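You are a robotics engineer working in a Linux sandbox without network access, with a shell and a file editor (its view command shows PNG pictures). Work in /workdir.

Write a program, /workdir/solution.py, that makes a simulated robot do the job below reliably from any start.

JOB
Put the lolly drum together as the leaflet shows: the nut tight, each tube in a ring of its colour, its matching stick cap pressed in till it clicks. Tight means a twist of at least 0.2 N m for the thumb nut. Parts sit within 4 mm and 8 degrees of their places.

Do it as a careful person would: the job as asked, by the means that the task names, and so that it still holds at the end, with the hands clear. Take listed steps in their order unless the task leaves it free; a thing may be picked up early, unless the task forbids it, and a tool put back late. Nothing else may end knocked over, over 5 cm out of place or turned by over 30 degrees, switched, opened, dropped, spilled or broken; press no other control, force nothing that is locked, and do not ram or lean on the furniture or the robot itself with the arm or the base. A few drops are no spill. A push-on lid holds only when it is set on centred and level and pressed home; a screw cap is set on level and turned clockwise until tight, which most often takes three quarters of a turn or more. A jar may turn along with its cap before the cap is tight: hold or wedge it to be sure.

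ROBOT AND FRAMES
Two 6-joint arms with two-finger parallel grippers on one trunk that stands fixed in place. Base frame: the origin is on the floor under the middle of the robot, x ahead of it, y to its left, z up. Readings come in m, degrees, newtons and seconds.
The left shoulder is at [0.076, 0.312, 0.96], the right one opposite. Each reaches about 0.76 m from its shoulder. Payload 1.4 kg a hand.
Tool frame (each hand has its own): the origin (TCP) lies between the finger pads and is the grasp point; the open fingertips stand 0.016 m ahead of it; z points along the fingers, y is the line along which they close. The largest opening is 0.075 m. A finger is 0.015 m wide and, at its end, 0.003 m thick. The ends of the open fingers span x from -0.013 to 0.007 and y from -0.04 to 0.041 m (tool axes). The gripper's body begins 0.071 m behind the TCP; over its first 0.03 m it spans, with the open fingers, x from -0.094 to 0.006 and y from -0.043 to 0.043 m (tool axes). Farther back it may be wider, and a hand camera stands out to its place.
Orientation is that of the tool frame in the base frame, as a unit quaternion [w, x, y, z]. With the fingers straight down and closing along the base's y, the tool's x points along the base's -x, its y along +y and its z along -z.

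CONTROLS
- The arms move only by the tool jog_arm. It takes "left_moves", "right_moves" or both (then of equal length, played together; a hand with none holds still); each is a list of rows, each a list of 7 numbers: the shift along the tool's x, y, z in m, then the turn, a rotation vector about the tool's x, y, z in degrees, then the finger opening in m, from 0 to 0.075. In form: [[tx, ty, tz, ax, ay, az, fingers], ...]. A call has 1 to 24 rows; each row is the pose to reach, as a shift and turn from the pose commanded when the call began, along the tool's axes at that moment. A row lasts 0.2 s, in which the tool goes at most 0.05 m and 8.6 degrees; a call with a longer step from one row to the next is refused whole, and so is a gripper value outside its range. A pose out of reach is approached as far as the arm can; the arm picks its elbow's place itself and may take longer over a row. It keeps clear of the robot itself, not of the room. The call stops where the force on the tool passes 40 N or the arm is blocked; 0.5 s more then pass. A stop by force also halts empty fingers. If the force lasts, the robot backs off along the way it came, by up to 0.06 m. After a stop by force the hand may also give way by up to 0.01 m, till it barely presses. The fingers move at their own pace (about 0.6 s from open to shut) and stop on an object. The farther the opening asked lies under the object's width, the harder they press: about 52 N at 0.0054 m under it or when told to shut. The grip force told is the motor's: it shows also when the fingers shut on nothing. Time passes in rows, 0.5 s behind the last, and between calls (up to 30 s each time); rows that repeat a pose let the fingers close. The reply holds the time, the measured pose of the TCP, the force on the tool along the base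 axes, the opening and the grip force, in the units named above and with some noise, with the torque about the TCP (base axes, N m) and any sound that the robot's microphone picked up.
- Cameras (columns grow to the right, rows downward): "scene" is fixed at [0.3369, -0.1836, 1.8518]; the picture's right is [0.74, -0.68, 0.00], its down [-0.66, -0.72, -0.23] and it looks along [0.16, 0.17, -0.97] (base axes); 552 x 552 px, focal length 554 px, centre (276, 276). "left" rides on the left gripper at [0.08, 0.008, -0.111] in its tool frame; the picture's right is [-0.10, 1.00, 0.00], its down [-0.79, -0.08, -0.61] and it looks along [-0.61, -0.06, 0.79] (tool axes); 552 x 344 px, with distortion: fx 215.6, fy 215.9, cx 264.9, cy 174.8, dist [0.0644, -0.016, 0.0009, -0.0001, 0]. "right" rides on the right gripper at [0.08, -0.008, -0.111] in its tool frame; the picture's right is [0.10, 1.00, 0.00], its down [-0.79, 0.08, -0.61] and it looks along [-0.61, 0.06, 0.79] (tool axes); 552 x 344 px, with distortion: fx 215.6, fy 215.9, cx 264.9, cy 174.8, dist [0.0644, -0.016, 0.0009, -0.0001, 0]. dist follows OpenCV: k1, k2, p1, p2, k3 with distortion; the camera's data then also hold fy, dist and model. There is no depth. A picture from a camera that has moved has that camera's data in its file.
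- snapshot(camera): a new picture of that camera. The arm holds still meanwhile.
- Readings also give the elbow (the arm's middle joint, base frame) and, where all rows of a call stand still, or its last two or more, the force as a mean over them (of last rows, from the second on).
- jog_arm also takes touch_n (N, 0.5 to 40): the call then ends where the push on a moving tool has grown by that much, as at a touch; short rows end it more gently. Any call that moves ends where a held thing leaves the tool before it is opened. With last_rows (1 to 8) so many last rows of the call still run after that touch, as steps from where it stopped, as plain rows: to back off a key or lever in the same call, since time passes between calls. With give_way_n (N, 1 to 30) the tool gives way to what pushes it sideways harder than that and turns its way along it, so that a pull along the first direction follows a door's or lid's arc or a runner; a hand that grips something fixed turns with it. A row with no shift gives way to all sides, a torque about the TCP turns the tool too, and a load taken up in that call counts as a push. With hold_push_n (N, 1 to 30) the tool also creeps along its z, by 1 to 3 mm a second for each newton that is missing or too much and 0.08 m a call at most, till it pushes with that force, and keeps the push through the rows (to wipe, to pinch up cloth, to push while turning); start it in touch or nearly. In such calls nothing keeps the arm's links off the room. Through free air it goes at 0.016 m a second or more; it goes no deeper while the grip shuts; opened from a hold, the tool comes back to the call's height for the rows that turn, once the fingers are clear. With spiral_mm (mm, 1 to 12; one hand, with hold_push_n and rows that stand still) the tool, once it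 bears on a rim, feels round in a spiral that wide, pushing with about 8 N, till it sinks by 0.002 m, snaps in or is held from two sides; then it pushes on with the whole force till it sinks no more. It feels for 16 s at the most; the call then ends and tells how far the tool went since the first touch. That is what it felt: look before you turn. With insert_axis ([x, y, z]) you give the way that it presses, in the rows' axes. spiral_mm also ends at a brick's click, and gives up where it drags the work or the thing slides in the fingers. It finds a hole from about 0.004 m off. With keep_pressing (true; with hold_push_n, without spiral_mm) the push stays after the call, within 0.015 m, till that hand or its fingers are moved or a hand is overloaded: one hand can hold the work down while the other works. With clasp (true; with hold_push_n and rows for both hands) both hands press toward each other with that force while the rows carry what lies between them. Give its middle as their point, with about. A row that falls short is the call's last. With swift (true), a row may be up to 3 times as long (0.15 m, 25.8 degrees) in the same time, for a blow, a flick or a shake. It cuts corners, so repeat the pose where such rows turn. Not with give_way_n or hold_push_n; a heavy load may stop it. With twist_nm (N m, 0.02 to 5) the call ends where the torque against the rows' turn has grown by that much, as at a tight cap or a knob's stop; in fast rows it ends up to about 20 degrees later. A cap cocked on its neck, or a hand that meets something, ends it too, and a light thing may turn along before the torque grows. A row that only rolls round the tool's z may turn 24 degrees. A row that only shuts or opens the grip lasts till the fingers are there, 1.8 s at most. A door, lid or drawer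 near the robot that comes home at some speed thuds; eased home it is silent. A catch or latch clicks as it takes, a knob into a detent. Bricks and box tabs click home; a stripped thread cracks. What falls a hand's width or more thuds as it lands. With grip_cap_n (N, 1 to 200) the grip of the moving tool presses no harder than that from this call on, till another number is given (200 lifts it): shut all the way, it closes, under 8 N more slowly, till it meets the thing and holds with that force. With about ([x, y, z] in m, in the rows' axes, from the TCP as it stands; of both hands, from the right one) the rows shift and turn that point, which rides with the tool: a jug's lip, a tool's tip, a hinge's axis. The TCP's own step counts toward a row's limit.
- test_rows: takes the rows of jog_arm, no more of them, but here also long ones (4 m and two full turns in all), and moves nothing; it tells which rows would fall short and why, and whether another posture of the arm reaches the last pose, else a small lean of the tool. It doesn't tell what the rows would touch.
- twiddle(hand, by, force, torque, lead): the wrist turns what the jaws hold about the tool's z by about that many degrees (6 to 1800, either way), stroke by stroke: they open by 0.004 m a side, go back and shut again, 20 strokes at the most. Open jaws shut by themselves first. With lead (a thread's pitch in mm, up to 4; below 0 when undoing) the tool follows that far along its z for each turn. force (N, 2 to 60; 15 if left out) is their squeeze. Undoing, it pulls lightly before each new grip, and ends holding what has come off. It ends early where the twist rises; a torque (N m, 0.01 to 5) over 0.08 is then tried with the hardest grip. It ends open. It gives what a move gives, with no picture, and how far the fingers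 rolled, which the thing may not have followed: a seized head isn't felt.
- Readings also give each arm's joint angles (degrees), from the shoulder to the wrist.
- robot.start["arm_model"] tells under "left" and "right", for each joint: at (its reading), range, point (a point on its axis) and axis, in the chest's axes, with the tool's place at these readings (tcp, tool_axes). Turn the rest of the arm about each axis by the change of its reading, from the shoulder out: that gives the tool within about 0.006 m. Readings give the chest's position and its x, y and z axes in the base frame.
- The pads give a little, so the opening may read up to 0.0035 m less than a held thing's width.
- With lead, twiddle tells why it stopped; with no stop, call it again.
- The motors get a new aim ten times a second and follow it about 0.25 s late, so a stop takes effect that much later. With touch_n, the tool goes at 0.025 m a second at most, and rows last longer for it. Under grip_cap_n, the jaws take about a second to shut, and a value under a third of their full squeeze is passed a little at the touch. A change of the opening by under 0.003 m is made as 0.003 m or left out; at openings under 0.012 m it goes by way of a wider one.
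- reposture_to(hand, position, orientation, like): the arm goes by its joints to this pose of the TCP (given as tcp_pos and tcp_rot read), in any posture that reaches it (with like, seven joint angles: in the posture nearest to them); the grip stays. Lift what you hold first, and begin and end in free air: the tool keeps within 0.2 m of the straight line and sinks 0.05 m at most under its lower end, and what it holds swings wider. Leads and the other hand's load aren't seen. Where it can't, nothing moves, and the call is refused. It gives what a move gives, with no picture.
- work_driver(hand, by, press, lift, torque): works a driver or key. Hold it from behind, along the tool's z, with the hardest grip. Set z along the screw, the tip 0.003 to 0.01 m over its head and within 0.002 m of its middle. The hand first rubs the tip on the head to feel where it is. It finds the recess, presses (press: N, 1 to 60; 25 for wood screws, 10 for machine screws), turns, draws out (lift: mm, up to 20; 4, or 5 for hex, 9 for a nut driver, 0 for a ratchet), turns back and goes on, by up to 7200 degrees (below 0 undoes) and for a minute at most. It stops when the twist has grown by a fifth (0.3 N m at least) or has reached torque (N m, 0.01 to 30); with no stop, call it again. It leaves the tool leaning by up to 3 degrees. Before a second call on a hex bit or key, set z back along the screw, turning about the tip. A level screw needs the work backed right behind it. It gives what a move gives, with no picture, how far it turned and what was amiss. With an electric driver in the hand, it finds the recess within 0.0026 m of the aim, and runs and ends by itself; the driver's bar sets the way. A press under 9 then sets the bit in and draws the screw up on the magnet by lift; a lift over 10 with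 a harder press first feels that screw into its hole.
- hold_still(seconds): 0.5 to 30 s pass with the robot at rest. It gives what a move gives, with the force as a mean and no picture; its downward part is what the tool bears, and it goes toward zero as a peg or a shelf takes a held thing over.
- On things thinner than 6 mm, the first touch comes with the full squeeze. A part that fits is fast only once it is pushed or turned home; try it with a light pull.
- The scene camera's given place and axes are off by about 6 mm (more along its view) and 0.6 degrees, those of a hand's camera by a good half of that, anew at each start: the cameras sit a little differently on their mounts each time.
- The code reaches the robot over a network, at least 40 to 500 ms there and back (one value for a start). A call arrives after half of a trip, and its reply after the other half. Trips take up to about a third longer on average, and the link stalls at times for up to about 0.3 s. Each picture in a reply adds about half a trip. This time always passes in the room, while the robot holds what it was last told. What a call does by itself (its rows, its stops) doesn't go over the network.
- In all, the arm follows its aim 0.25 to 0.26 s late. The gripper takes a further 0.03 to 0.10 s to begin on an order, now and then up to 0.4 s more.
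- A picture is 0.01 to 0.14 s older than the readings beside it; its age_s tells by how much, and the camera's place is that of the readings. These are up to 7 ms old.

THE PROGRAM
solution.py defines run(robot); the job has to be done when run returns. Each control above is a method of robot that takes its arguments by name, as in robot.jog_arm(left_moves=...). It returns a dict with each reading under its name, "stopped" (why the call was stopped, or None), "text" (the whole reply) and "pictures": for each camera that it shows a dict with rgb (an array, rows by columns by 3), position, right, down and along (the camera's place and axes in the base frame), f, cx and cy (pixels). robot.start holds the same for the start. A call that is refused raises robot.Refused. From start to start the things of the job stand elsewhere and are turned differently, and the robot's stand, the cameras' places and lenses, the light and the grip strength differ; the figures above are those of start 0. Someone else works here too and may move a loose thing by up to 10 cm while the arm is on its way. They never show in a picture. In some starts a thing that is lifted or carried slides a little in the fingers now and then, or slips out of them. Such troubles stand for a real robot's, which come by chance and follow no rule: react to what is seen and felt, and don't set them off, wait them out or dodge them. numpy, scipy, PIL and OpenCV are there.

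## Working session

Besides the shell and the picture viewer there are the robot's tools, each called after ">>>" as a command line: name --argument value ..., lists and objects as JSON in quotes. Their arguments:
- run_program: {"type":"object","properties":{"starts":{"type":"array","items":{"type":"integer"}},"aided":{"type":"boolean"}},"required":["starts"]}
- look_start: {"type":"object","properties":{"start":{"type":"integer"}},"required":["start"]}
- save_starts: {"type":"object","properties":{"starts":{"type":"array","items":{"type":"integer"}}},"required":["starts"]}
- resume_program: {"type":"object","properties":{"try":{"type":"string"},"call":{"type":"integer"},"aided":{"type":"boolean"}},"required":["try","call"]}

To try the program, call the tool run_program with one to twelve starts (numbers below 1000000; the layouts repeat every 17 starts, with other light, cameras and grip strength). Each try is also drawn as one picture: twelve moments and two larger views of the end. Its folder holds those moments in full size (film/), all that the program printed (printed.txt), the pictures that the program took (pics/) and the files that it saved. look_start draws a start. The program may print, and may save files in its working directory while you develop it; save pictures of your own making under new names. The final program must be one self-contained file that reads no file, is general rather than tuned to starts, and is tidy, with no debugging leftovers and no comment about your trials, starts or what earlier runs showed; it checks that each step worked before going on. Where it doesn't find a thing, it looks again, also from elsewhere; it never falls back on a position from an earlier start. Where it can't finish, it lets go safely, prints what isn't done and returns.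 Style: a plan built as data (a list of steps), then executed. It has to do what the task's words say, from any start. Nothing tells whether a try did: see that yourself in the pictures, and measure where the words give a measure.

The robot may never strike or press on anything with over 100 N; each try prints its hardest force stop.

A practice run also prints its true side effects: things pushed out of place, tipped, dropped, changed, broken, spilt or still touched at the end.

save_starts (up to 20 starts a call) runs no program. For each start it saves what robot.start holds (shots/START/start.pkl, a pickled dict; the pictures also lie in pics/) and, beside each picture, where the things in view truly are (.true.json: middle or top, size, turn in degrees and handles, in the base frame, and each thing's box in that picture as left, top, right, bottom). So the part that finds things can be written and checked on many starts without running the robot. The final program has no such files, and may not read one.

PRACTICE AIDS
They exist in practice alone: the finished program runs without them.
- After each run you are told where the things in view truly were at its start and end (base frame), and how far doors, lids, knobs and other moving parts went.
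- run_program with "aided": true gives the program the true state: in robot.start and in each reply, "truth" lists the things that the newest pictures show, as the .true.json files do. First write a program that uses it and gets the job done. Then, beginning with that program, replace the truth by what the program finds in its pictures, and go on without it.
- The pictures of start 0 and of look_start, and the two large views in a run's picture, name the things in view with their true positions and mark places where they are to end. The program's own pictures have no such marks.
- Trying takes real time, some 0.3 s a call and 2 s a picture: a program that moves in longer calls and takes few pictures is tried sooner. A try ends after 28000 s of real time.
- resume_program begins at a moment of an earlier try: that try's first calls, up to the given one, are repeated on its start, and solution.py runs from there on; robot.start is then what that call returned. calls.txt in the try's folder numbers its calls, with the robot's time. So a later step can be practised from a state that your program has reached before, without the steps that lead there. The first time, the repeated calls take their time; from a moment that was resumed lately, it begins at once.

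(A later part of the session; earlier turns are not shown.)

```bash
cd /workdir && cat dev/a_geo.py dev/b_vis.py dev/b_fit.py
```

```text
import cv2
import numpy as np
from scipy.spatial.transform import Rotation

UP = np.array([0.0, 0.0, 1.0])


# ---------------------------------------------------------------- geometry

def rot(vector):
    return Rotation.from_rotvec(vector).as_matrix()


def rotvec(matrix):
    return Rotation.from_matrix(matrix).as_rotvec()


def rot_z(degrees):
    return rot(UP * np.radians(degrees))


def level(heading):
    """The horizontal unit vector of a heading in degrees."""
    return np.array([np.cos(np.radians(heading)), np.sin(np.radians(heading)), 0.0])


def bearing(vector):
    return np.degrees(np.arctan2(vector[1], vector[0]))


def cross(a, b):
    return np.array([a[1] * b[2] - a[2] * b[1], a[2] * b[0] - a[0] * b[2], a[0] * b[1] - a[1] * b[0]])


def between(a, b):
    """The smallest rotation that takes unit vector a to b."""
    axis = cross(a, b)
    return rot(axis * np.arctan2(np.linalg.norm(axis), a @ b) / max(np.linalg.norm(axis), 1e-12))


def attitude(heading, tilt):
    """Tool orientation: fingers close level and lean from straight down by tilt toward the heading."""
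    return rot_z(heading) @ rot([0, -np.radians(tilt), 0]) @ np.diag([-1.0, 1.0, -1.0])


def wrap(angle, period=360.0):
    return (angle + period / 2) % period - period / 2


def flat(vector):
    return float(np.hypot(vector[0], vector[1]))


def ramp(x, zero, one):
    return np.clip((x - zero) / (one - zero), 0.0, 1.0)


class Trouble(Exception):
    """A step did not work out."""


# ---------------------------------------------------------------- pictures

COLOURS = ('red', 'green', 'orange')
TABLE_TINT = np.array([0.76, 1.18, 1.06])


class View:
    """A picture with its camera, and maps of how much each pixel looks like each paint."""

    def __init__(self, picture):
        u, _, vt = np.linalg.svd(np.column_stack([picture['right'], picture['down'], picture['along']]))
        self.R, self.p = u @ vt, np.array(picture['position'], float)
        self.f = np.array([picture['f'], picture.get('fy', picture['f'])])
        self.c = np.array([picture['cx'], picture['cy']]) - 0.5
        self.dist = np.array(picture.get('dist', np.zeros(5)), float)
        rgb = np.asarray(picture['rgb'], np.float32) / 255
        self.size = np.array(rgb.shape[1::-1])
        self.hidden = np.zeros(rgb.shape[:2], np.float32)
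        hue, sat, val = cv2.split(cv2.cvtColor(cv2.blur(rgb, (5, 5)), cv2.COLOR_RGB2HSV))
        table = (hue > 135) & (hue < 200) & (sat > 0.25) & (val > 0.15) & (rgb[..., 1] > 0.1)
        if table.mean() > 0.02:
            tint = np.median(rgb[table] / rgb[table].mean(1, keepdims=True), 0)
            rgb = rgb * np.clip((TABLE_TINT / tint) ** 0.7, 0.85, 1.18).astype(np.float32)
        self.rgb = rgb
        hue, sat, val = cv2.split(cv2.cvtColor(cv2.GaussianBlur(rgb, (0, 0), 0.7), cv2.COLOR_RGB2HSV))
        hue = (hue + 60) % 360 - 60
        lit = ramp(sat * val, 0.08, 0.2)
        self.maps = {
            'red': lit * ramp(sat, 0.25, 0.6) * ramp(hue, 22, 8) * ramp(hue, -35, -20),
            'orange': lit * ramp(sat, 0.25, 0.6) * ramp(hue, 8, 18) * ramp(hue, 46, 26),
            'green': lit * ramp(sat, 0.2, 0.5) * ramp(hue, 70, 100) * ramp(hue, 165, 145),
            'blue': lit * ramp(sat, 0.45, 0.7) * ramp(hue, 185, 197) * ramp(hue, 235, 220),
            'dark': ramp(val, 0.36, 0.14) * (1 - ramp(sat * val, 0.08, 0.16)),
            'steel': ramp(sat, 0.4, 0.15) * ramp(val, 0.15, 0.3),
            'table': ramp(sat, 0.15, 0.3) * ramp(hue, 145, 160) * ramp(hue, 200, 188),
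            'bright': val}
        self.maps['painted'] = np.max([self.maps[colour] for colour in COLOURS], 0)

    def distort(self, xy):
        k1, k2, p1, p2, k3 = self.dist
        x, y = xy[..., 0], xy[..., 1]
        r2 = np.minimum(x * x + y * y, 3.5)
        k = 1 + r2 * (k1 + r2 * (k2 + r2 * k3))
        return np.stack([x * k + 2 * p1 * x * y + p2 * (r2 + 2 * x * x),
                         y * k + p1 * (r2 + 2 * y * y) + 2 * p2 * x * y], -1)

    def project(self, points):
        q = (points - self.p) @ self.R
        return self.distort(q[..., :2] / np.maximum(q[..., 2:], 1e-3)) * self.f + self.c

    def rays(self, pixels):
        want = (pixels - self.c) / self.f
        xy = want.copy()
        for _ in range(6):
            xy += want - self.distort(xy)
        return np.concatenate([xy, np.ones_like(xy[..., :1])], -1) @ self.R.T

    def shows(self, pixels, margin=3):
        inside = np.all((pixels > margin) & (pixels < self.size - 1 - margin), -1)
        return inside & (self.sample(self.hidden, pixels) < 0.5)

    @staticmethod
    def sample(image, pixels):
        xy = np.clip(pixels, -1e4, 1e4).astype(np.float32)
        values = cv2.remap(image, xy.reshape(len(xy), -1, 2), None, cv2.INTER_LINEAR, borderMode=cv2.BORDER_REPLICATE)
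        return values.reshape(xy.shape[:-1] + image.shape[2:])

    def paint(self, name, points):
        return self.sample(self.maps[name], self.project(points))
class Body:
    """Upright cylinders (x, y, radius, foot, top, paint) that move as one."""

    def __init__(self, pieces, p, R=np.eye(3)):
        self.pieces, self.p, self.R = pieces, np.array(p, float), R
        self.seen, self.support = 0, 0.0

    def at(self, local):
        return self.p + np.asarray(local) @ self.R.T

    def moved(self, shift):
        return Body(self.pieces, self.p + shift, self.R)

    @property
    def yaw(self):
        return np.degrees(np.arctan2(self.R[1, 0], self.R[0, 0]))

    @property
    def tilt(self):
        return np.degrees(np.arccos(min(self.R[2, 2], 1.0)))

    def depths(self, origin, rays):
        """How far along each ray each piece is met (inf where it is missed)."""
        x, y, r, z0, z1 = np.array([piece[:5] for piece in self.pieces]).T
        o, d = (origin - self.p) @ self.R, rays @ self.R
        dx, dy, dz = (d[:, k:k + 1] for k in range(3))
        ox, oy, dz = o[0] - x, o[1] - y, dz + 1e-12
        a, b = dx * dx + dy * dy + 1e-12, ox * dx + oy * dy
        square = b * b - a * (ox * ox + oy * oy - r * r)
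        root = np.sqrt(np.maximum(square, 0))
        ta, tb = (z0 - o[2]) / dz, (z1 - o[2]) / dz
        near = np.maximum((-b - root) / a, np.minimum(ta, tb))
        far = np.minimum((-b + root) / a, np.maximum(ta, tb))
        return np.where((square > 0) & (near <= far) & (near > 0), near, np.inf)

    def outline(self, view, others=(), spacing=2.5):
        """Visible edge points: body coordinates, picture normals, paints inside and outside."""
        eye = (view.p - self.p) @ self.R
        points, tangents, outward, owner = [], [], [], []
        for k, (x, y, r, z0, z1, paint) in enumerate(self.pieces):
            if paint == 'blind':
                continue
            step = spacing * np.linalg.norm(eye - (x, y, z1)) / view.f[0]
            a = np.linspace(0, 2 * np.pi, int(np.clip(2 * np.pi * r / step, 12, 160)), endpoint=False)
            radial = np.stack([np.cos(a), np.sin(a), 0 * a], -1)
            for z in ([z1] if z1 - z0 < 5e-4 else [z0, z1]):
                points.append((x, y, z) + r * radial)
                tangents.append(np.cross(UP, radial))
                outward.append(radial)
                owner.append(np.full(len(a), k))
            gap = np.hypot(eye[0] - x, eye[1] - y)
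            count = int(min((z1 - z0) * gap / np.linalg.norm(eye - (x, y, z1)) / step, 30))
            if count and gap > r:
                z = z0 + (np.arange(count) + 0.5) * (z1 - z0) / count
                for sign in (-1, 1):
                    a = np.arctan2(eye[1] - y, eye[0] - x) + sign * np.arccos(r / gap)
                    side = np.array([np.cos(a), np.sin(a), 0])
                    points.append((x, y, 0) + r * side + np.outer(z, UP))
                    tangents.append(np.tile(UP, (count, 1)))
                    outward.append(np.tile(side, (count, 1)))
                    owner.append(np.full(count, k))
        points, tangents, outward, owner = map(np.concatenate, (points, tangents, outward, owner))
        pixels = view.project(self.at(points))
        depth = (self.at(points) - view.p) @ view.R[:, 2]
        along = view.project(self.at(points + 1e-4 * tangents)) - pixels
        normals = along[:, ::-1] * (1, -1) / (np.linalg.norm(along, axis=1, keepdims=True) + 1e-9)
        away = view.project(self.at(points + 1e-4 * outward)) - pixels
        normals *= np.where(np.sum(normals * away, 1, keepdims=True) < 0, -1, 1)
        bodies = [self, *others]
        paints = np.array([piece[5] for body in bodies for piece in body.pieces] + ['none'])

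        def met(offset):
            rays = view.rays(pixels + offset * normals)
            table = np.hstack([body.depths(view.p, rays) for body in bodies] + [np.full((len(rays), 1), 99.0)])
            return table.argmin(1), table.min(1)
        (inner, _), (outer, outer_depth) = met(-0.6), met(0.6)
        keep = view.shows(pixels) & (depth > 0.02) & (inner == owner) & (outer != owner)
        keep &= (outer_depth > depth - 0.004) & (paints[inner] != paints[outer])
        self.owner = owner[keep]  #DEV
        return points[keep], normals[keep], paints[inner][keep], paints[outer][keep]


def contrast(view, pixels, inner, outer):
    """For pixels across edges: a value that falls where the expected edge is, and whether there is one."""
    out = np.zeros(pixels.shape[:2], np.float32)
    known = np.zeros(len(pixels), bool)
    cues = [(inner == 'bore', 'bright', -2)]
    cues += [(side == paint, paint, sign) for side, sign in ((inner, 1), (outer, -1)) for paint in (*COLOURS, 'dark')]
    cues += [(inner == 'shiny', 'bright', 2), (outer == 'shiny', 'bright', -2)]
    for pick, paint, sign in cues:
        pick = pick & ~known
        if pick.any():
            out[pick] = sign * view.sample(view.maps[paint], pixels[pick])
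            known |= pick
    return out, known


def find_edges(view, pixels, normals, inner, outer, reach):
    """Where the edge truly lies along each normal (pixels), and how plain it is."""
    steps = np.arange(-reach - 3, reach + 3.1, 0.5)
    path = pixels[:, None] + steps[:, None] * normals[:, None]
    rgb = view.sample(view.rgb, path)
    value, known = contrast(view, path, inner, outer)
    change = 3.2 * np.linalg.norm(rgb[:, 4:-8] - rgb[:, 8:-4], axis=2)
    fall = value[:, 3:-9] - value[:, 9:-3]
    response = np.where(known[:, None], np.maximum(fall, 0) * np.sqrt(np.minimum(change, 1.5) + 0.1), change)
    offsets = steps[6:-6]
    response *= view.sample(view.hidden, path[:, 6:-6]) < 0.5
    best = np.argmax(np.minimum(response, 0.3 + 0.2 * response) * (1 - 0.3 * (offsets / reach) ** 2), 1)
    rows = np.arange(len(pixels))
    window = rgb[rows[:, None], best[:, None] + np.arange(1, 12)]
    way = window[:, 0] - window[:, -1]
    slope = np.maximum(np.einsum('nkc,nc->nk', window[:, :-2] - window[:, 2:], way), 0) ** 2 + 1e-15
    return offsets[best] + slope @ np.arange(-2, 2.1, 0.5) / slope.sum(1), ramp(response[rows, best], 0.05, 0.25)


def shift_onto(view, body, others, reach):
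    """Slide the body across the picture to where its outline matches best."""
    points, normals, inner, outer = body.outline(view, others, spacing=5)
    if len(points) < 8:
        return
    pixels = view.project(body.at(points))
    line = np.arange(-reach, reach + 1, 2.0)
    shifts = np.stack(np.meshgrid(line, line), -1).reshape(-1, 2)
    a, b = ((pixels + s * normals)[:, None] + shifts for s in (-2.5, 2.5))
    (inside, known), (outside, _) = contrast(view, a, inner, outer), contrast(view, b, inner, outer)
    change = 1.6 * np.linalg.norm(view.sample(view.rgb, a) - view.sample(view.rgb, b), axis=2)
    score = np.where(known[:, None], np.clip(inside - outside, -0.3, 0.6), np.minimum(change, 0.3))
    score = np.mean(score * view.shows(b), 0)
    best = shifts[np.argmax(score * (1 - 0.15 * np.sum(shifts ** 2, 1) / reach ** 2))]
    middle = body.at(points.mean(0))
    ray = view.rays(view.project(middle) + best)
    body.p = body.p + view.p + ray * np.linalg.norm(middle - view.p) / np.linalg.norm(ray) - middle


def fit(view, body, others=(), slide=0, reaches=(6, 4, 2.5, 2), shift=(0.02, 0.02, 0.02), tilt=5.0, yaw=10.0):
    """The body, moved to match the picture; shift (m), tilt and yaw (degrees) say how far it may be off."""
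    p0, R0, body = body.p, body.R, body.moved(0.0)
    prior = np.diag(1 / np.array([*shift, *np.radians([tilt, tilt, yaw])]) ** 2)
    if slide:
        shift_onto(view, body, others, slide)
    for reach in reaches:
        points, normals, inner, outer = body.outline(view, others)
        if len(points) < 8:
            return body
        pixels = view.project(body.at(points))
        offset, weight = find_edges(view, pixels, normals, inner, outer, reach)
        target = np.sum(pixels * normals, 1) + offset
        for scale in (reach, reach / 2, reach / 3):
            world = body.at(points)
            across = np.sum(view.project(world) * normals, 1)
            slope = np.stack([np.sum(view.project(world + e) * normals, 1) - across for e in 1e-5 * np.eye(3)], 1) / 1e-5
            J = np.hstack([slope, np.cross(world - body.p, slope)])
            miss = target - across
            w = weight / (1 + (miss / scale) ** 2) ** 2 / 1.5 ** 2
            drift = np.concatenate([body.p - p0, rotvec(body.R @ R0.T)])
            step = np.linalg.solve(J.T @ (J * w[:, None]) + prior, J.T @ (w * miss) - prior @ drift)
            body.p, body.R = body.p + step[:3], rot(step[3:]) @ body.R
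        miss = miss - J @ step
    good = (weight > 0.3) & (np.abs(miss) < 1.0)
    body.seen, body.support = int(good.sum()), good.mean()
    body.dbg = (points, normals, inner, outer, target, weight, miss)  #DEV
    body.spread = np.sqrt(np.diag(np.linalg.inv(J.T @ (J * w[:, None]) + prior)))  #DEV
    return body
```

```bash
cd /workdir && cat dev/b_parts.py
```

```text
# ---------------------------------------------------------------- parts (origin: middle of the foot)

TABLE = 0.72
DRUM_RADIUS, RIM, STUD_TOP = 0.097, 0.0923, 0.134
PLATE_TOP, HUB_TOP = 0.004, 0.028
TUBE_LENGTH, COLLAR = 0.092, 0.0714
CAP_LENGTH, FLANGE = 0.083, 0.0552
NUT_HEIGHT = 0.016
SKIN = 1e-4
MIDDLE = np.zeros(3)

RINGS = [(0.066 * level(60 * k), COLOURS[k % 3]) for k in range(6)]
TUBE_SLOTS = [np.array([(k % 3 - 1) * 0.064, (0.5 - k // 3) * 0.064, 0.008]) for k in range(6)]
CAP_SLOTS = [np.array([(k % 3 - 1) * 0.054, (0.5 - k // 3) * 0.056, 0.010]) for k in range(6)]

DRUM = [(0, 0, DRUM_RADIUS, RIM - 0.003, RIM, 'shiny'), (0, 0, 0.0905, RIM, RIM + SKIN, 'inside'),
        (0, 0, 0.0032, 0.121, STUD_TOP, 'stud')]
PLATE = [(0, 0, 0.097, PLATE_TOP - SKIN, PLATE_TOP, 'steel'), (0, 0, 0.019, PLATE_TOP, HUB_TOP, 'hub'),
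         (0, 0, 0.0043, HUB_TOP, HUB_TOP + SKIN, 'bore')]
PLATE += [(*spot[:2], radius, PLATE_TOP, PLATE_TOP + k * SKIN, paint) for spot, colour in RINGS
          for k, radius, paint in ((1, 0.0235, colour), (2, 0.0153, 'hole'))]
NUT = [(0, 0, 0.015, 0.007, NUT_HEIGHT, 'dark'), (0, 0, 0.0042, NUT_HEIGHT, NUT_HEIGHT + SKIN, 'bore'),
       (0, 0, 0.01, 0, 0.007, 'blind')]


def tube(colour, foot=np.zeros(3), shown=0.0):
    """A tube's pieces; its clear body shows from the given height up."""
    x, y, z = foot
    return [(x, y, 0.017, z + COLLAR, z + TUBE_LENGTH, colour), (x, y, 0.013, z + shown, z + COLLAR, 'clear'),
            (x, y, 0.01015, z + TUBE_LENGTH, z + TUBE_LENGTH + SKIN, 'bore')]


def cap(colour, foot=np.zeros(3)):
    x, y, z = foot
    return [(x, y, 0.0155, z + FLANGE, z + FLANGE + 0.0017, colour), (x, y, 0.0063, z + FLANGE + 0.0017, z + CAP_LENGTH, colour)]


def circle(middle, radius, count=24):
    return np.asarray(middle) + radius * np.array([level(a) for a in np.arange(count) * 360 / count])


def colour_at(view, middle, radius):
    """The paint of a level ring, and how much of it shows."""
    amounts = [view.paint(colour, circle(middle, radius)).mean() for colour in COLOURS]
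    return COLOURS[int(np.argmax(amounts))], max(amounts)


def label_yaw(view, drum):
    """The drum's yaw from its two blue labels, whose middles lie across the key of the post."""
    turns = np.arange(-180, 180, 0.25)
    ring = circle((0, 0, 0), 1.0, len(turns)) @ rot_z(-180).T
    pixels = view.project(drum.at(0.093 * ring[:, None] + np.outer(np.arange(0.032, 0.069, 0.003), UP)))
    shown = view.shows(pixels) & (ring @ ((view.p - drum.p) @ drum.R) > 0.123)[:, None]
    blue = np.sum(view.sample(view.maps['blue'], pixels) * shown, 1) / np.maximum(shown.sum(1), 1)
    evidence = (shown.sum(1) > 4) * (blue - 0.35)
    yaws = np.arange(-90, 90, 0.25)
    scores = (np.abs(wrap(turns - yaws[:, None] - 90, 180)) < 60) @ evidence
    if scores.max() < 8:
        raise Trouble("the drum's label does not show")
    return drum.yaw + yaws[scores.argmax()]


# Things are found from above by circles (paint, middle, radius, weight) at one height.
DRUM_MARKS = [('steel', MIDDLE, 0.094, 0.5), ('steel', MIDDLE, 0.06, 0.5), ('table', MIDDLE, 0.08, -1), ('steel', MIDDLE, 0.108, -0.5),
              ('painted', MIDDLE, 0.066, -1), ('bright', MIDDLE, 0.094, 1), ('bright', MIDDLE, 0.102, -1)]
NUT_MARKS = [('table', MIDDLE, 0.024, 1), ('table', MIDDLE, 0.008, -1), ('painted', MIDDLE, 0.008, -1),
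             ('bright', MIDDLE, 0.024, 1), ('bright', MIDDLE, 0.009, -1)]
RING_MARK = ((0.0195, 1), (0.006, -0.5), (0.031, -0.5))
TUBE_MARK = ((0.0135, 1), (0.003, -0.33), (0.025, -0.67))
CAP_MARK = ((0.011, 0.5), (0.003, 0.5), (0.023, -1))


def marks(spots, mark):
    return [(paint, spot, radius, weight / len(spots)) for spot, paint in spots for radius, weight in mark]


def search(view, marks, height, taken=(), yaws=(0.0,), zone=((0.37, 0.80), (-0.45, 0.50)), cell=0.002):
    """The best place on the table for a pattern, outside the circles taken: middle, yaw and score."""
    border = int(0.12 / cell)
    x, y = np.meshgrid(*(np.arange(low - border * cell, high + border * cell, cell) for low, high in zone), indexing='ij')
    pixels = view.project(np.stack([x, y, np.full_like(x, TABLE + height)], -1))
    shown, rings = view.shows(pixels), {}
    for paint, radius in {(mark[0], mark[2]) for mark in marks}:
        span = np.arange(-int(radius / cell) - 2, int(radius / cell) + 3)
        kernel = ramp(np.abs(np.hypot(*np.meshgrid(span, span)) - radius / cell), 1.5, 0.5)
        rings[paint, radius] = cv2.filter2D(view.sample(view.maps[paint], pixels) * shown, -1, kernel / kernel.sum())
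    x, y = x[border:-border, border:-border], y[border:-border, border:-border]
    barred = sum((np.hypot(x - p[0], y - p[1]) < radius for p, radius in taken), np.zeros(x.shape, np.float32))
    best = (None, 0.0, -np.inf)
    for yaw in yaws:
        score = -9 * barred
        for paint, middle, radius, weight in marks:
            i, j = border + np.rint(rot_z(yaw) @ middle / cell).astype(int)[:2]
            score += weight * rings[paint, radius][i:i + x.shape[0], j:j + x.shape[1]]
        if score.max() > best[2]:
            best = (np.array([x.flat[score.argmax()], y.flat[score.argmax()], TABLE]), yaw, score.max())
    return best
```

```bash
cd /workdir && cat dev/c_arm.py
```

```text
# ---------------------------------------------------------------- arms

SHOULDER, UPPER_ARM, FOREARM, FOREARM_BEND = 0.02, 0.264, 0.2522, 0.2402
WRIST, HAND, CRANK = 0.074, 0.1662, 0.044
STIFFNESS = np.array([80.0, 80.0, 80.0, 20.0, 10.0, 10.0])
STICTION = np.radians([0.2, 0.85, 0.4, 0.35, 0.3, 0.2])
JERKINESS = np.radians([0.08, 0.12, 0.25, 0.18, 0.15, 0.12])
WIDEST = 0.075
TCP = np.zeros(3)

# The rim of a finger as its camera sees it, round the tip (tool x, outward from the opening, tool z).
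FINGER = np.array([(-22.5, 1, -4.3), (-18.8, 1, 1.7), (-14.8, 1, 7.7), (-10.5, 1, 11.2), (-7.6, 1, 14.3), (-4.6, 1, 15.9),
                   (-0.3, 1, 16.1), (4.7, 1, 15.7), (7.7, 1.7, 9.2), (7.7, 2.5, 5.0), (7.7, 3.1, 1.6), (7.7, 3.9, -2.8),
                   (7.7, 5, -8.0), (7.7, 6, -13.9), (7.7, 8.7, -21.0), (7.7, 11.8, -29.0)]) / 1000
FINGER_ROOT = np.array([(8, 27, -72), (8, 1, -72), (-90, 1, -72)]) / 1000

# Balls (tool x, y, z and radius) that enclose the camera, the gripper's body and the roots of the fingers.
HAND_BALLS = np.array([(80, 0, -111, 20), (45, 0, -130, 20), (-20, 0, -100, 28), (-5, 45, -70, 16), (-5, -45, -70, 16),
                       (-75, 30, -80, 20), (-75, -30, -80, 20), (-44, 0, -170, 40)]) / 1000
FINGER_BALLS = np.array([(0, 2, 8, 8), (0, 5, -20, 9), (-28, 3, -20, 9), (-5, 10, -45, 13), (-50, 5, -45, 11)]) / 1000


def clearance(p, R, opening, posts):
    """How far the hand in a pose keeps from upright cylinders (x, y, radius, top)."""
    fingers = FINGER_BALLS + (0, opening / 2, 0, 0)
    balls = np.vstack([HAND_BALLS, fingers, fingers * (1, -1, 1, 1)])
    middles = p + balls[:, :3] @ R.T
    across = np.linalg.norm(middles[:, None, :2] - posts[:, :2], axis=2) - posts[:, 2]
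    above = middles[:, 2:] - posts[:, 3]
    gap = np.hypot(np.maximum(across, 0), np.maximum(above, 0)) + np.minimum(np.maximum(across, above), 0)
    return float(np.min(gap - balls[:, 3:]))


class Arm:
    """One arm, steered in joint space so that its stiction and sag can be made up for."""

    def __init__(self, robot, side):
        self.robot, self.side = robot, side
        self.sign = 1 if side == 'left' else -1
        axis = robot.start['arm_model'][side]['point']
        self.base = np.array(robot.start['chest position']) + (axis[0][0], axis[0][1], axis[1][2])
        self.read(robot.start)
        self.aim = self.q.copy()
        self.grip = min(self.opening, WIDEST)
        self.lag = np.stack([np.zeros(6), STICTION], 1)
        self.lag_doubt = np.tile(np.diag(np.radians([0.2, 0.12]) ** 2), (6, 1, 1))
        self.droop = np.eye(3)
        self.mount = None

    # Kinematics.

    def forward(self, q):
        swing, shoulder, elbow, pitch, yaw, roll = q
        out = level(np.degrees(swing))
        fore, lean = shoulder + elbow - FOREARM_BEND, np.pi - shoulder - elbow - pitch
        link, x0 = np.sin(lean) * out - np.cos(lean) * UP, -np.cos(lean) * out - np.sin(lean) * UP
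        z = np.cos(yaw) * link + np.sin(yaw) * cross(UP, out)
        x = np.cos(roll) * x0 + np.sin(roll) * cross(z, x0)
        p = (self.base + out * (SHOULDER + UPPER_ARM * np.sin(shoulder) + FOREARM * np.sin(fore))
             + UP * (UPPER_ARM * np.cos(shoulder) + FOREARM * np.cos(fore)) + WRIST * link + HAND * z + CRANK * x)
        return p, np.column_stack([x, cross(z, x), z])

    def inverse(self, p, R):
        """Joint angles for a pose, and the distance from shoulder to wrist."""
        x, z = R[:, 0], R[:, 2]
        w = p - CRANK * x - HAND * z - self.base
        swing = np.arctan2(w[1], w[0])
        out = level(np.degrees(swing))
        lean = np.arctan2(z @ out, -z[2])
        a, b = w @ out - WRIST * np.sin(lean) - SHOULDER, w[2] + WRIST * np.cos(lean)
        bend = np.arccos(np.clip((a * a + b * b - UPPER_ARM ** 2 - FOREARM ** 2) / (2 * UPPER_ARM * FOREARM), -1, 0.875))
        shoulder = np.arctan2(a, b) - np.arctan2(FOREARM * np.sin(bend), UPPER_ARM + FOREARM * np.cos(bend))
        elbow = bend + FOREARM_BEND
        x0 = -np.cos(lean) * out - np.sin(lean) * UP
        return np.array([swing, shoulder, elbow, np.pi - lean - shoulder - elbow, np.arcsin(z @ cross(UP, out)),
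                         np.arctan2(x @ cross(z, x0), x @ x0)]), np.hypot(a, b)

    def jacobian(self, q, point=TCP):
        p, R = self.forward(q)
        moved = [self.forward(q + e) for e in 1e-5 * np.eye(6)]
        return np.array([[*(a + B @ point - p - R @ point), *rotvec(B @ R.T)] for a, B in moved]).T / 1e-5

    def lean(self, p):
        """The turn from the tool's orientation as read to its true one, with the tool at p."""
        swing = rot_z(bearing(p - self.base))
        return swing @ self.droop @ swing.T

    def reaches(self, p, R, stretch=0.492):
        q, length = self.inverse(p, self.lean(p).T @ R)
        return 0.2 < length < stretch and np.all(np.abs(q[3:]) < np.radians([84, 80, 110]))

    # Readings.

    def read(self, reply):
        """Take the readings over; the finer TCP reading refines the joint angles."""
        side, sign = self.side, self.sign
        j = np.radians(reply[side + '_joint angles'])
        q = np.array([-sign * j[0], j[1], j[3], j[4], sign * (j[5] - np.pi / 2), -sign * j[6]])
        self.q = q + np.linalg.pinv(self.jacobian(q)[:3]) @ (reply[side + '_tcp_pos'] - self.forward(q)[0])
        self.p, self.R_read = self.forward(self.q)
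        self.opening = reply[side + '_opening']
        self.force, self.torque = np.array(reply[side + '_contact_force']), np.array(reply[side + '_wrist_torque'])
        self.reply = reply

    @property
    def R(self):
        return self.lean(self.p) @ self.R_read

    def at(self, point):
        return self.p + self.R @ point

    def local(self, point):
        return (point - self.p) @ self.R

    def placed(self, held):
        """A body given in tool axes, in base axes."""
        return Body(held.pieces, self.at(held.p), self.R @ held.R)

    # The hand's camera.

    def finger_rims(self, points=FINGER):
        return [self.p + ((points + (0, self.opening / 2, 0)) * (1, side, 1)) @ self.R.T for side in (-1, 1)]

    def view(self):
        """A picture from the hand, placed by the corrected pose, with the fingers masked."""
        view = View(self.robot.snapshot(camera=self.side)['pictures'][self.side])
        lean = self.lean(self.p)
        view.p, view.R = self.p + lean @ (view.p - self.p), lean @ view.R
        if self.mount is None:
            self.mount = self.find_mount(view)
        view.p = view.p + self.R @ self.mount
        for rim in self.finger_rims(np.vstack([FINGER, FINGER_ROOT])):
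            cv2.fillPoly(view.hidden, [np.rint(view.project(rim)).astype(np.int32)], 1.0)
        view.hidden[int(view.project(self.at((0, 0, -0.068))[None])[0, 1]):] = 1.0
        view.hidden = cv2.dilate(view.hidden, np.ones((7, 7), np.uint8))
        return view

    def find_mount(self, view):
        """How far the camera sits off its given place (tool axes), from where the open fingers show."""
        rims, normals = self.finger_rims(), []
        for rim in rims:
            pixels = view.project(rim)
            along = np.gradient(pixels, axis=0)
            normal = along[:, ::-1] * (1, -1) / np.linalg.norm(along, axis=1, keepdims=True)
            normals.append(normal * np.sign(np.sum(normal * (pixels - pixels.mean(0)))))
        rims, normals, best = np.vstack(rims), np.vstack(normals), np.zeros(3)
        for step, gap in ((0.0016, 2.0), (0.0004, 1.2), (0.0001, 1.0)):
            line = np.arange(-7, 8) * step
            shifts = best + np.stack(np.meshgrid(line, line, line), -1).reshape(-1, 3)
            pixels = view.project(rims - (shifts @ self.R.T)[:, None])
            inside, outside = (view.sample(view.maps['bright'], pixels + s * gap * normals) for s in (-1, 1))
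            score = np.mean((outside - inside) / (0.1 + outside[len(shifts) // 2] + inside[len(shifts) // 2]), 1)
            best = shifts[score.argmax()]
        if score.max() < 0.1:
            raise Trouble(f'the {self.side} camera does not show its fingers')
        return best

    def level_by(self, view, body, *more):
        """Learn how the tool leans from a body that stands level; the view and the bodies turn along."""
        turn, swing = between(body.R[:, 2], UP), rot_z(bearing(self.p - self.base))
        self.droop = swing.T @ turn @ swing @ self.droop
        for thing in (view, body, *more):
            thing.p, thing.R = self.p + turn @ (thing.p - self.p), turn @ thing.R

    # Motion.

    def send(self, aims, grips=None, **options):
        """Play joint aims as rows; False if the robot stopped early."""
        grips = [self.grip] * len(aims) if grips is None else grips
        rows, last = [], self.aim
        for aim, grip in zip(aims, grips):
            (a, A), (b, B) = self.forward(last), self.forward(aim)
            parts = int(max(np.linalg.norm(b - a) / 0.045, np.linalg.norm(rotvec(A.T @ B)) / 0.135)) + 1
            rows += [(last + (aim - last) * k / parts, grip) for k in range(1, parts + 1)]
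            last = aim
        for first in range(0, len(rows), 24):
            p, R = self.forward(self.aim)
            poses = [(*self.forward(aim), grip) for aim, grip in rows[first:first + 24]]
            moves = [[float(v) for v in (*((a - p) @ R), *np.degrees(rotvec(R.T @ B)), grip)] for a, B, grip in poses]
            self.read(self.robot.jog_arm(**{self.side + '_moves': moves}, **options))
            self.aim, self.grip = rows[first:first + 24][-1]
            if self.reply['stopped']:
                self.aim = self.q.copy()
                return False
        return True

    def follow(self, path, free=True, pull=None, **options):
        """Go through joint angles: moving joints lead by their sag and stiction, the others by their sag alone."""
        aims, last, way = [], self.q, np.zeros(6)
        for q in path:
            moving = np.abs(q - last) > np.radians(0.025)
            way, last = np.where(moving, np.sign(q - last), way), np.where(moving, q, last)
            aims.append(q + self.lag[:, 0] + way * self.lag[:, 1])
            if pull is not None:
                aims[-1] += min(len(aims) / 3, 1) * pull @ self.jacobian(q)[:3] / STIFFNESS
        done = self.send(aims + aims[-1:], **options)
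        if done and free:
            for j in np.flatnonzero(way):
                h, doubt = np.array([1.0, way[j]]), self.lag_doubt[j] + np.diag(np.radians([0.04, 0.01]) ** 2)
                gain = doubt @ h / (h @ doubt @ h + JERKINESS[j] ** 2)
                self.lag[j] += gain * np.clip(self.aim[j] - self.q[j] - h @ self.lag[j], -0.06, 0.06)
                self.lag[j, 1] = np.clip(self.lag[j, 1], 0.3 * STICTION[j], 2.5 * STICTION[j])
                self.lag_doubt[j] = doubt - np.outer(gain, h @ doubt)
        return done

    def line(self, poses, pace):
        """Joint angles along straight lines through poses, easing in and out."""
        poses = [(self.p, self.R_read)] + [(p, self.lean(p).T @ R) for p, R in poses]
        legs = [(a, A, b - a, rotvec(A.T @ B)) for (a, A), (b, B) in zip(poses, poses[1:])]
        ends = np.cumsum([0] + [max(np.linalg.norm(d), np.linalg.norm(w) * 0.3, 1e-6) for _, _, d, w in legs])
        count = int(1.4 * ends[-1] / pace) + 1
        path = []
        for s in ends[-1] * (1 - np.cos(np.pi * np.arange(1, count + 1) / count)) / 2:
            k = min(np.searchsorted(ends, s) - 1, len(legs) - 1)
            (a, A, d, w), part = legs[k], (s - ends[k]) / (ends[k + 1] - ends[k])
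            path.append(self.inverse(a + part * d, A @ rot(part * w))[0])
        return path

    def move(self, p, R=None, via=(), pace=0.03, **options):
        return self.follow(self.line([*via, (p, self.R if R is None else R)], pace), **options)

    def travel(self, p, R, height):
        """Up to a height, across, and down to a pose."""
        over = [np.array([*spot[:2], max(spot[2], height)]) for spot in (self.p, p)]
        if not self.move(p, R, via=[(over[0], self.R), (over[1], R)]):
            raise Trouble(f'the {self.side} arm met something on its way')

    def settle(self, goal, point=TCP, across=0.001, height=0.002, tries=8):
        """Bring a point that rides with the tool to the goal, with the shoulder and wrist joints alone."""
        for _ in range(tries):
            miss = goal - self.at(point)
            if flat(miss) < across and abs(miss[2]) < height:
                return True
            J, step = self.jacobian(self.q, point)[:3], np.zeros(6)
            step[[3, 4]] = np.linalg.solve(J[:2, [3, 4]], miss[:2])
            if abs(miss[2] - J[2] @ step) > 0.7 * height:
                step[[1, 3, 4]] = np.linalg.solve(J[:, [1, 3, 4]], miss)
            step[np.linalg.norm(J * step, axis=0) < 0.4 * across] = 0.0
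            if np.abs(step).max() > np.radians(1.5):
                self.move(self.p + miss, pace=0.01)
            else:
                self.follow([self.q + step])
        return False

    def reach(self, goal, R, point=TCP, via=(), pace=0.03, **tolerances):
        self.move(goal - R @ point, R, via, pace)
        return self.settle(goal, point, **tolerances)

    def lower(self, floor, point=TCP, beyond=0.008):
        """Let a point that rides with the tool straight down to a height, shaking it where it catches."""
        self.move(self.p + (floor - beyond - self.at(point)[2]) * UP, pace=0.005, free=False)
        for radius in (0.003, 0.006):
            if self.at(point)[2] < floor + 0.003:
                break
            note('shake', mm(self.at(point)[2] - floor), self.force)  #DEV
            self.shake(radius, point)
        note('lowered', mm(self.at(point)[2] - floor), self.force)  #DEV
        return self.at(point)[2] < floor + 0.003

    def shake(self, radius, point=TCP):
        """Circle the wrist's aim, out and in again, so that a caught part finds its way."""
        steer = np.zeros((6, 2))
        steer[[3, 4]] = np.linalg.inv(self.jacobian(self.q, point)[:2, [3, 4]])
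        turns = np.arange(1, 19)
        self.send([self.aim + steer @ level(60 * k)[:2] * radius * min(k, 18 - k, 4) / 4 for k in turns])

    def relax(self):
        """Stop pushing: aim where the joints stand."""
        self.send([(self.aim + self.q + self.lag[:, 0]) / 2, self.q + self.lag[:, 0]])

    def carry(self, weight, point=TCP):
        """Allow for a weight (N) that the tool takes up or, below zero, gives away."""
        self.lag[:, 0] += self.jacobian(self.q, point)[2] * weight / STIFFNESS
        self.lag_doubt[:, 0, 0] += (self.jacobian(self.q, point)[2] * 0.5 * weight / STIFFNESS) ** 2

    def bear(self, force, rows=4, point=TCP):
        """Push with a force (base axes) from where the tool stands."""
        give = self.jacobian(self.q, point)[:3].T @ force / STIFFNESS
        aim = self.q + self.lag[:, 0] + give + np.clip(give, -self.lag[:, 1], self.lag[:, 1])
        return self.send([self.aim + (aim - self.aim) * k / rows for k in range(1, rows + 1)] + [aim] * 2)

    def fingers(self, opening, rows=1, **options):
        return self.send([self.aim] * rows, [opening] * rows, **options)
```

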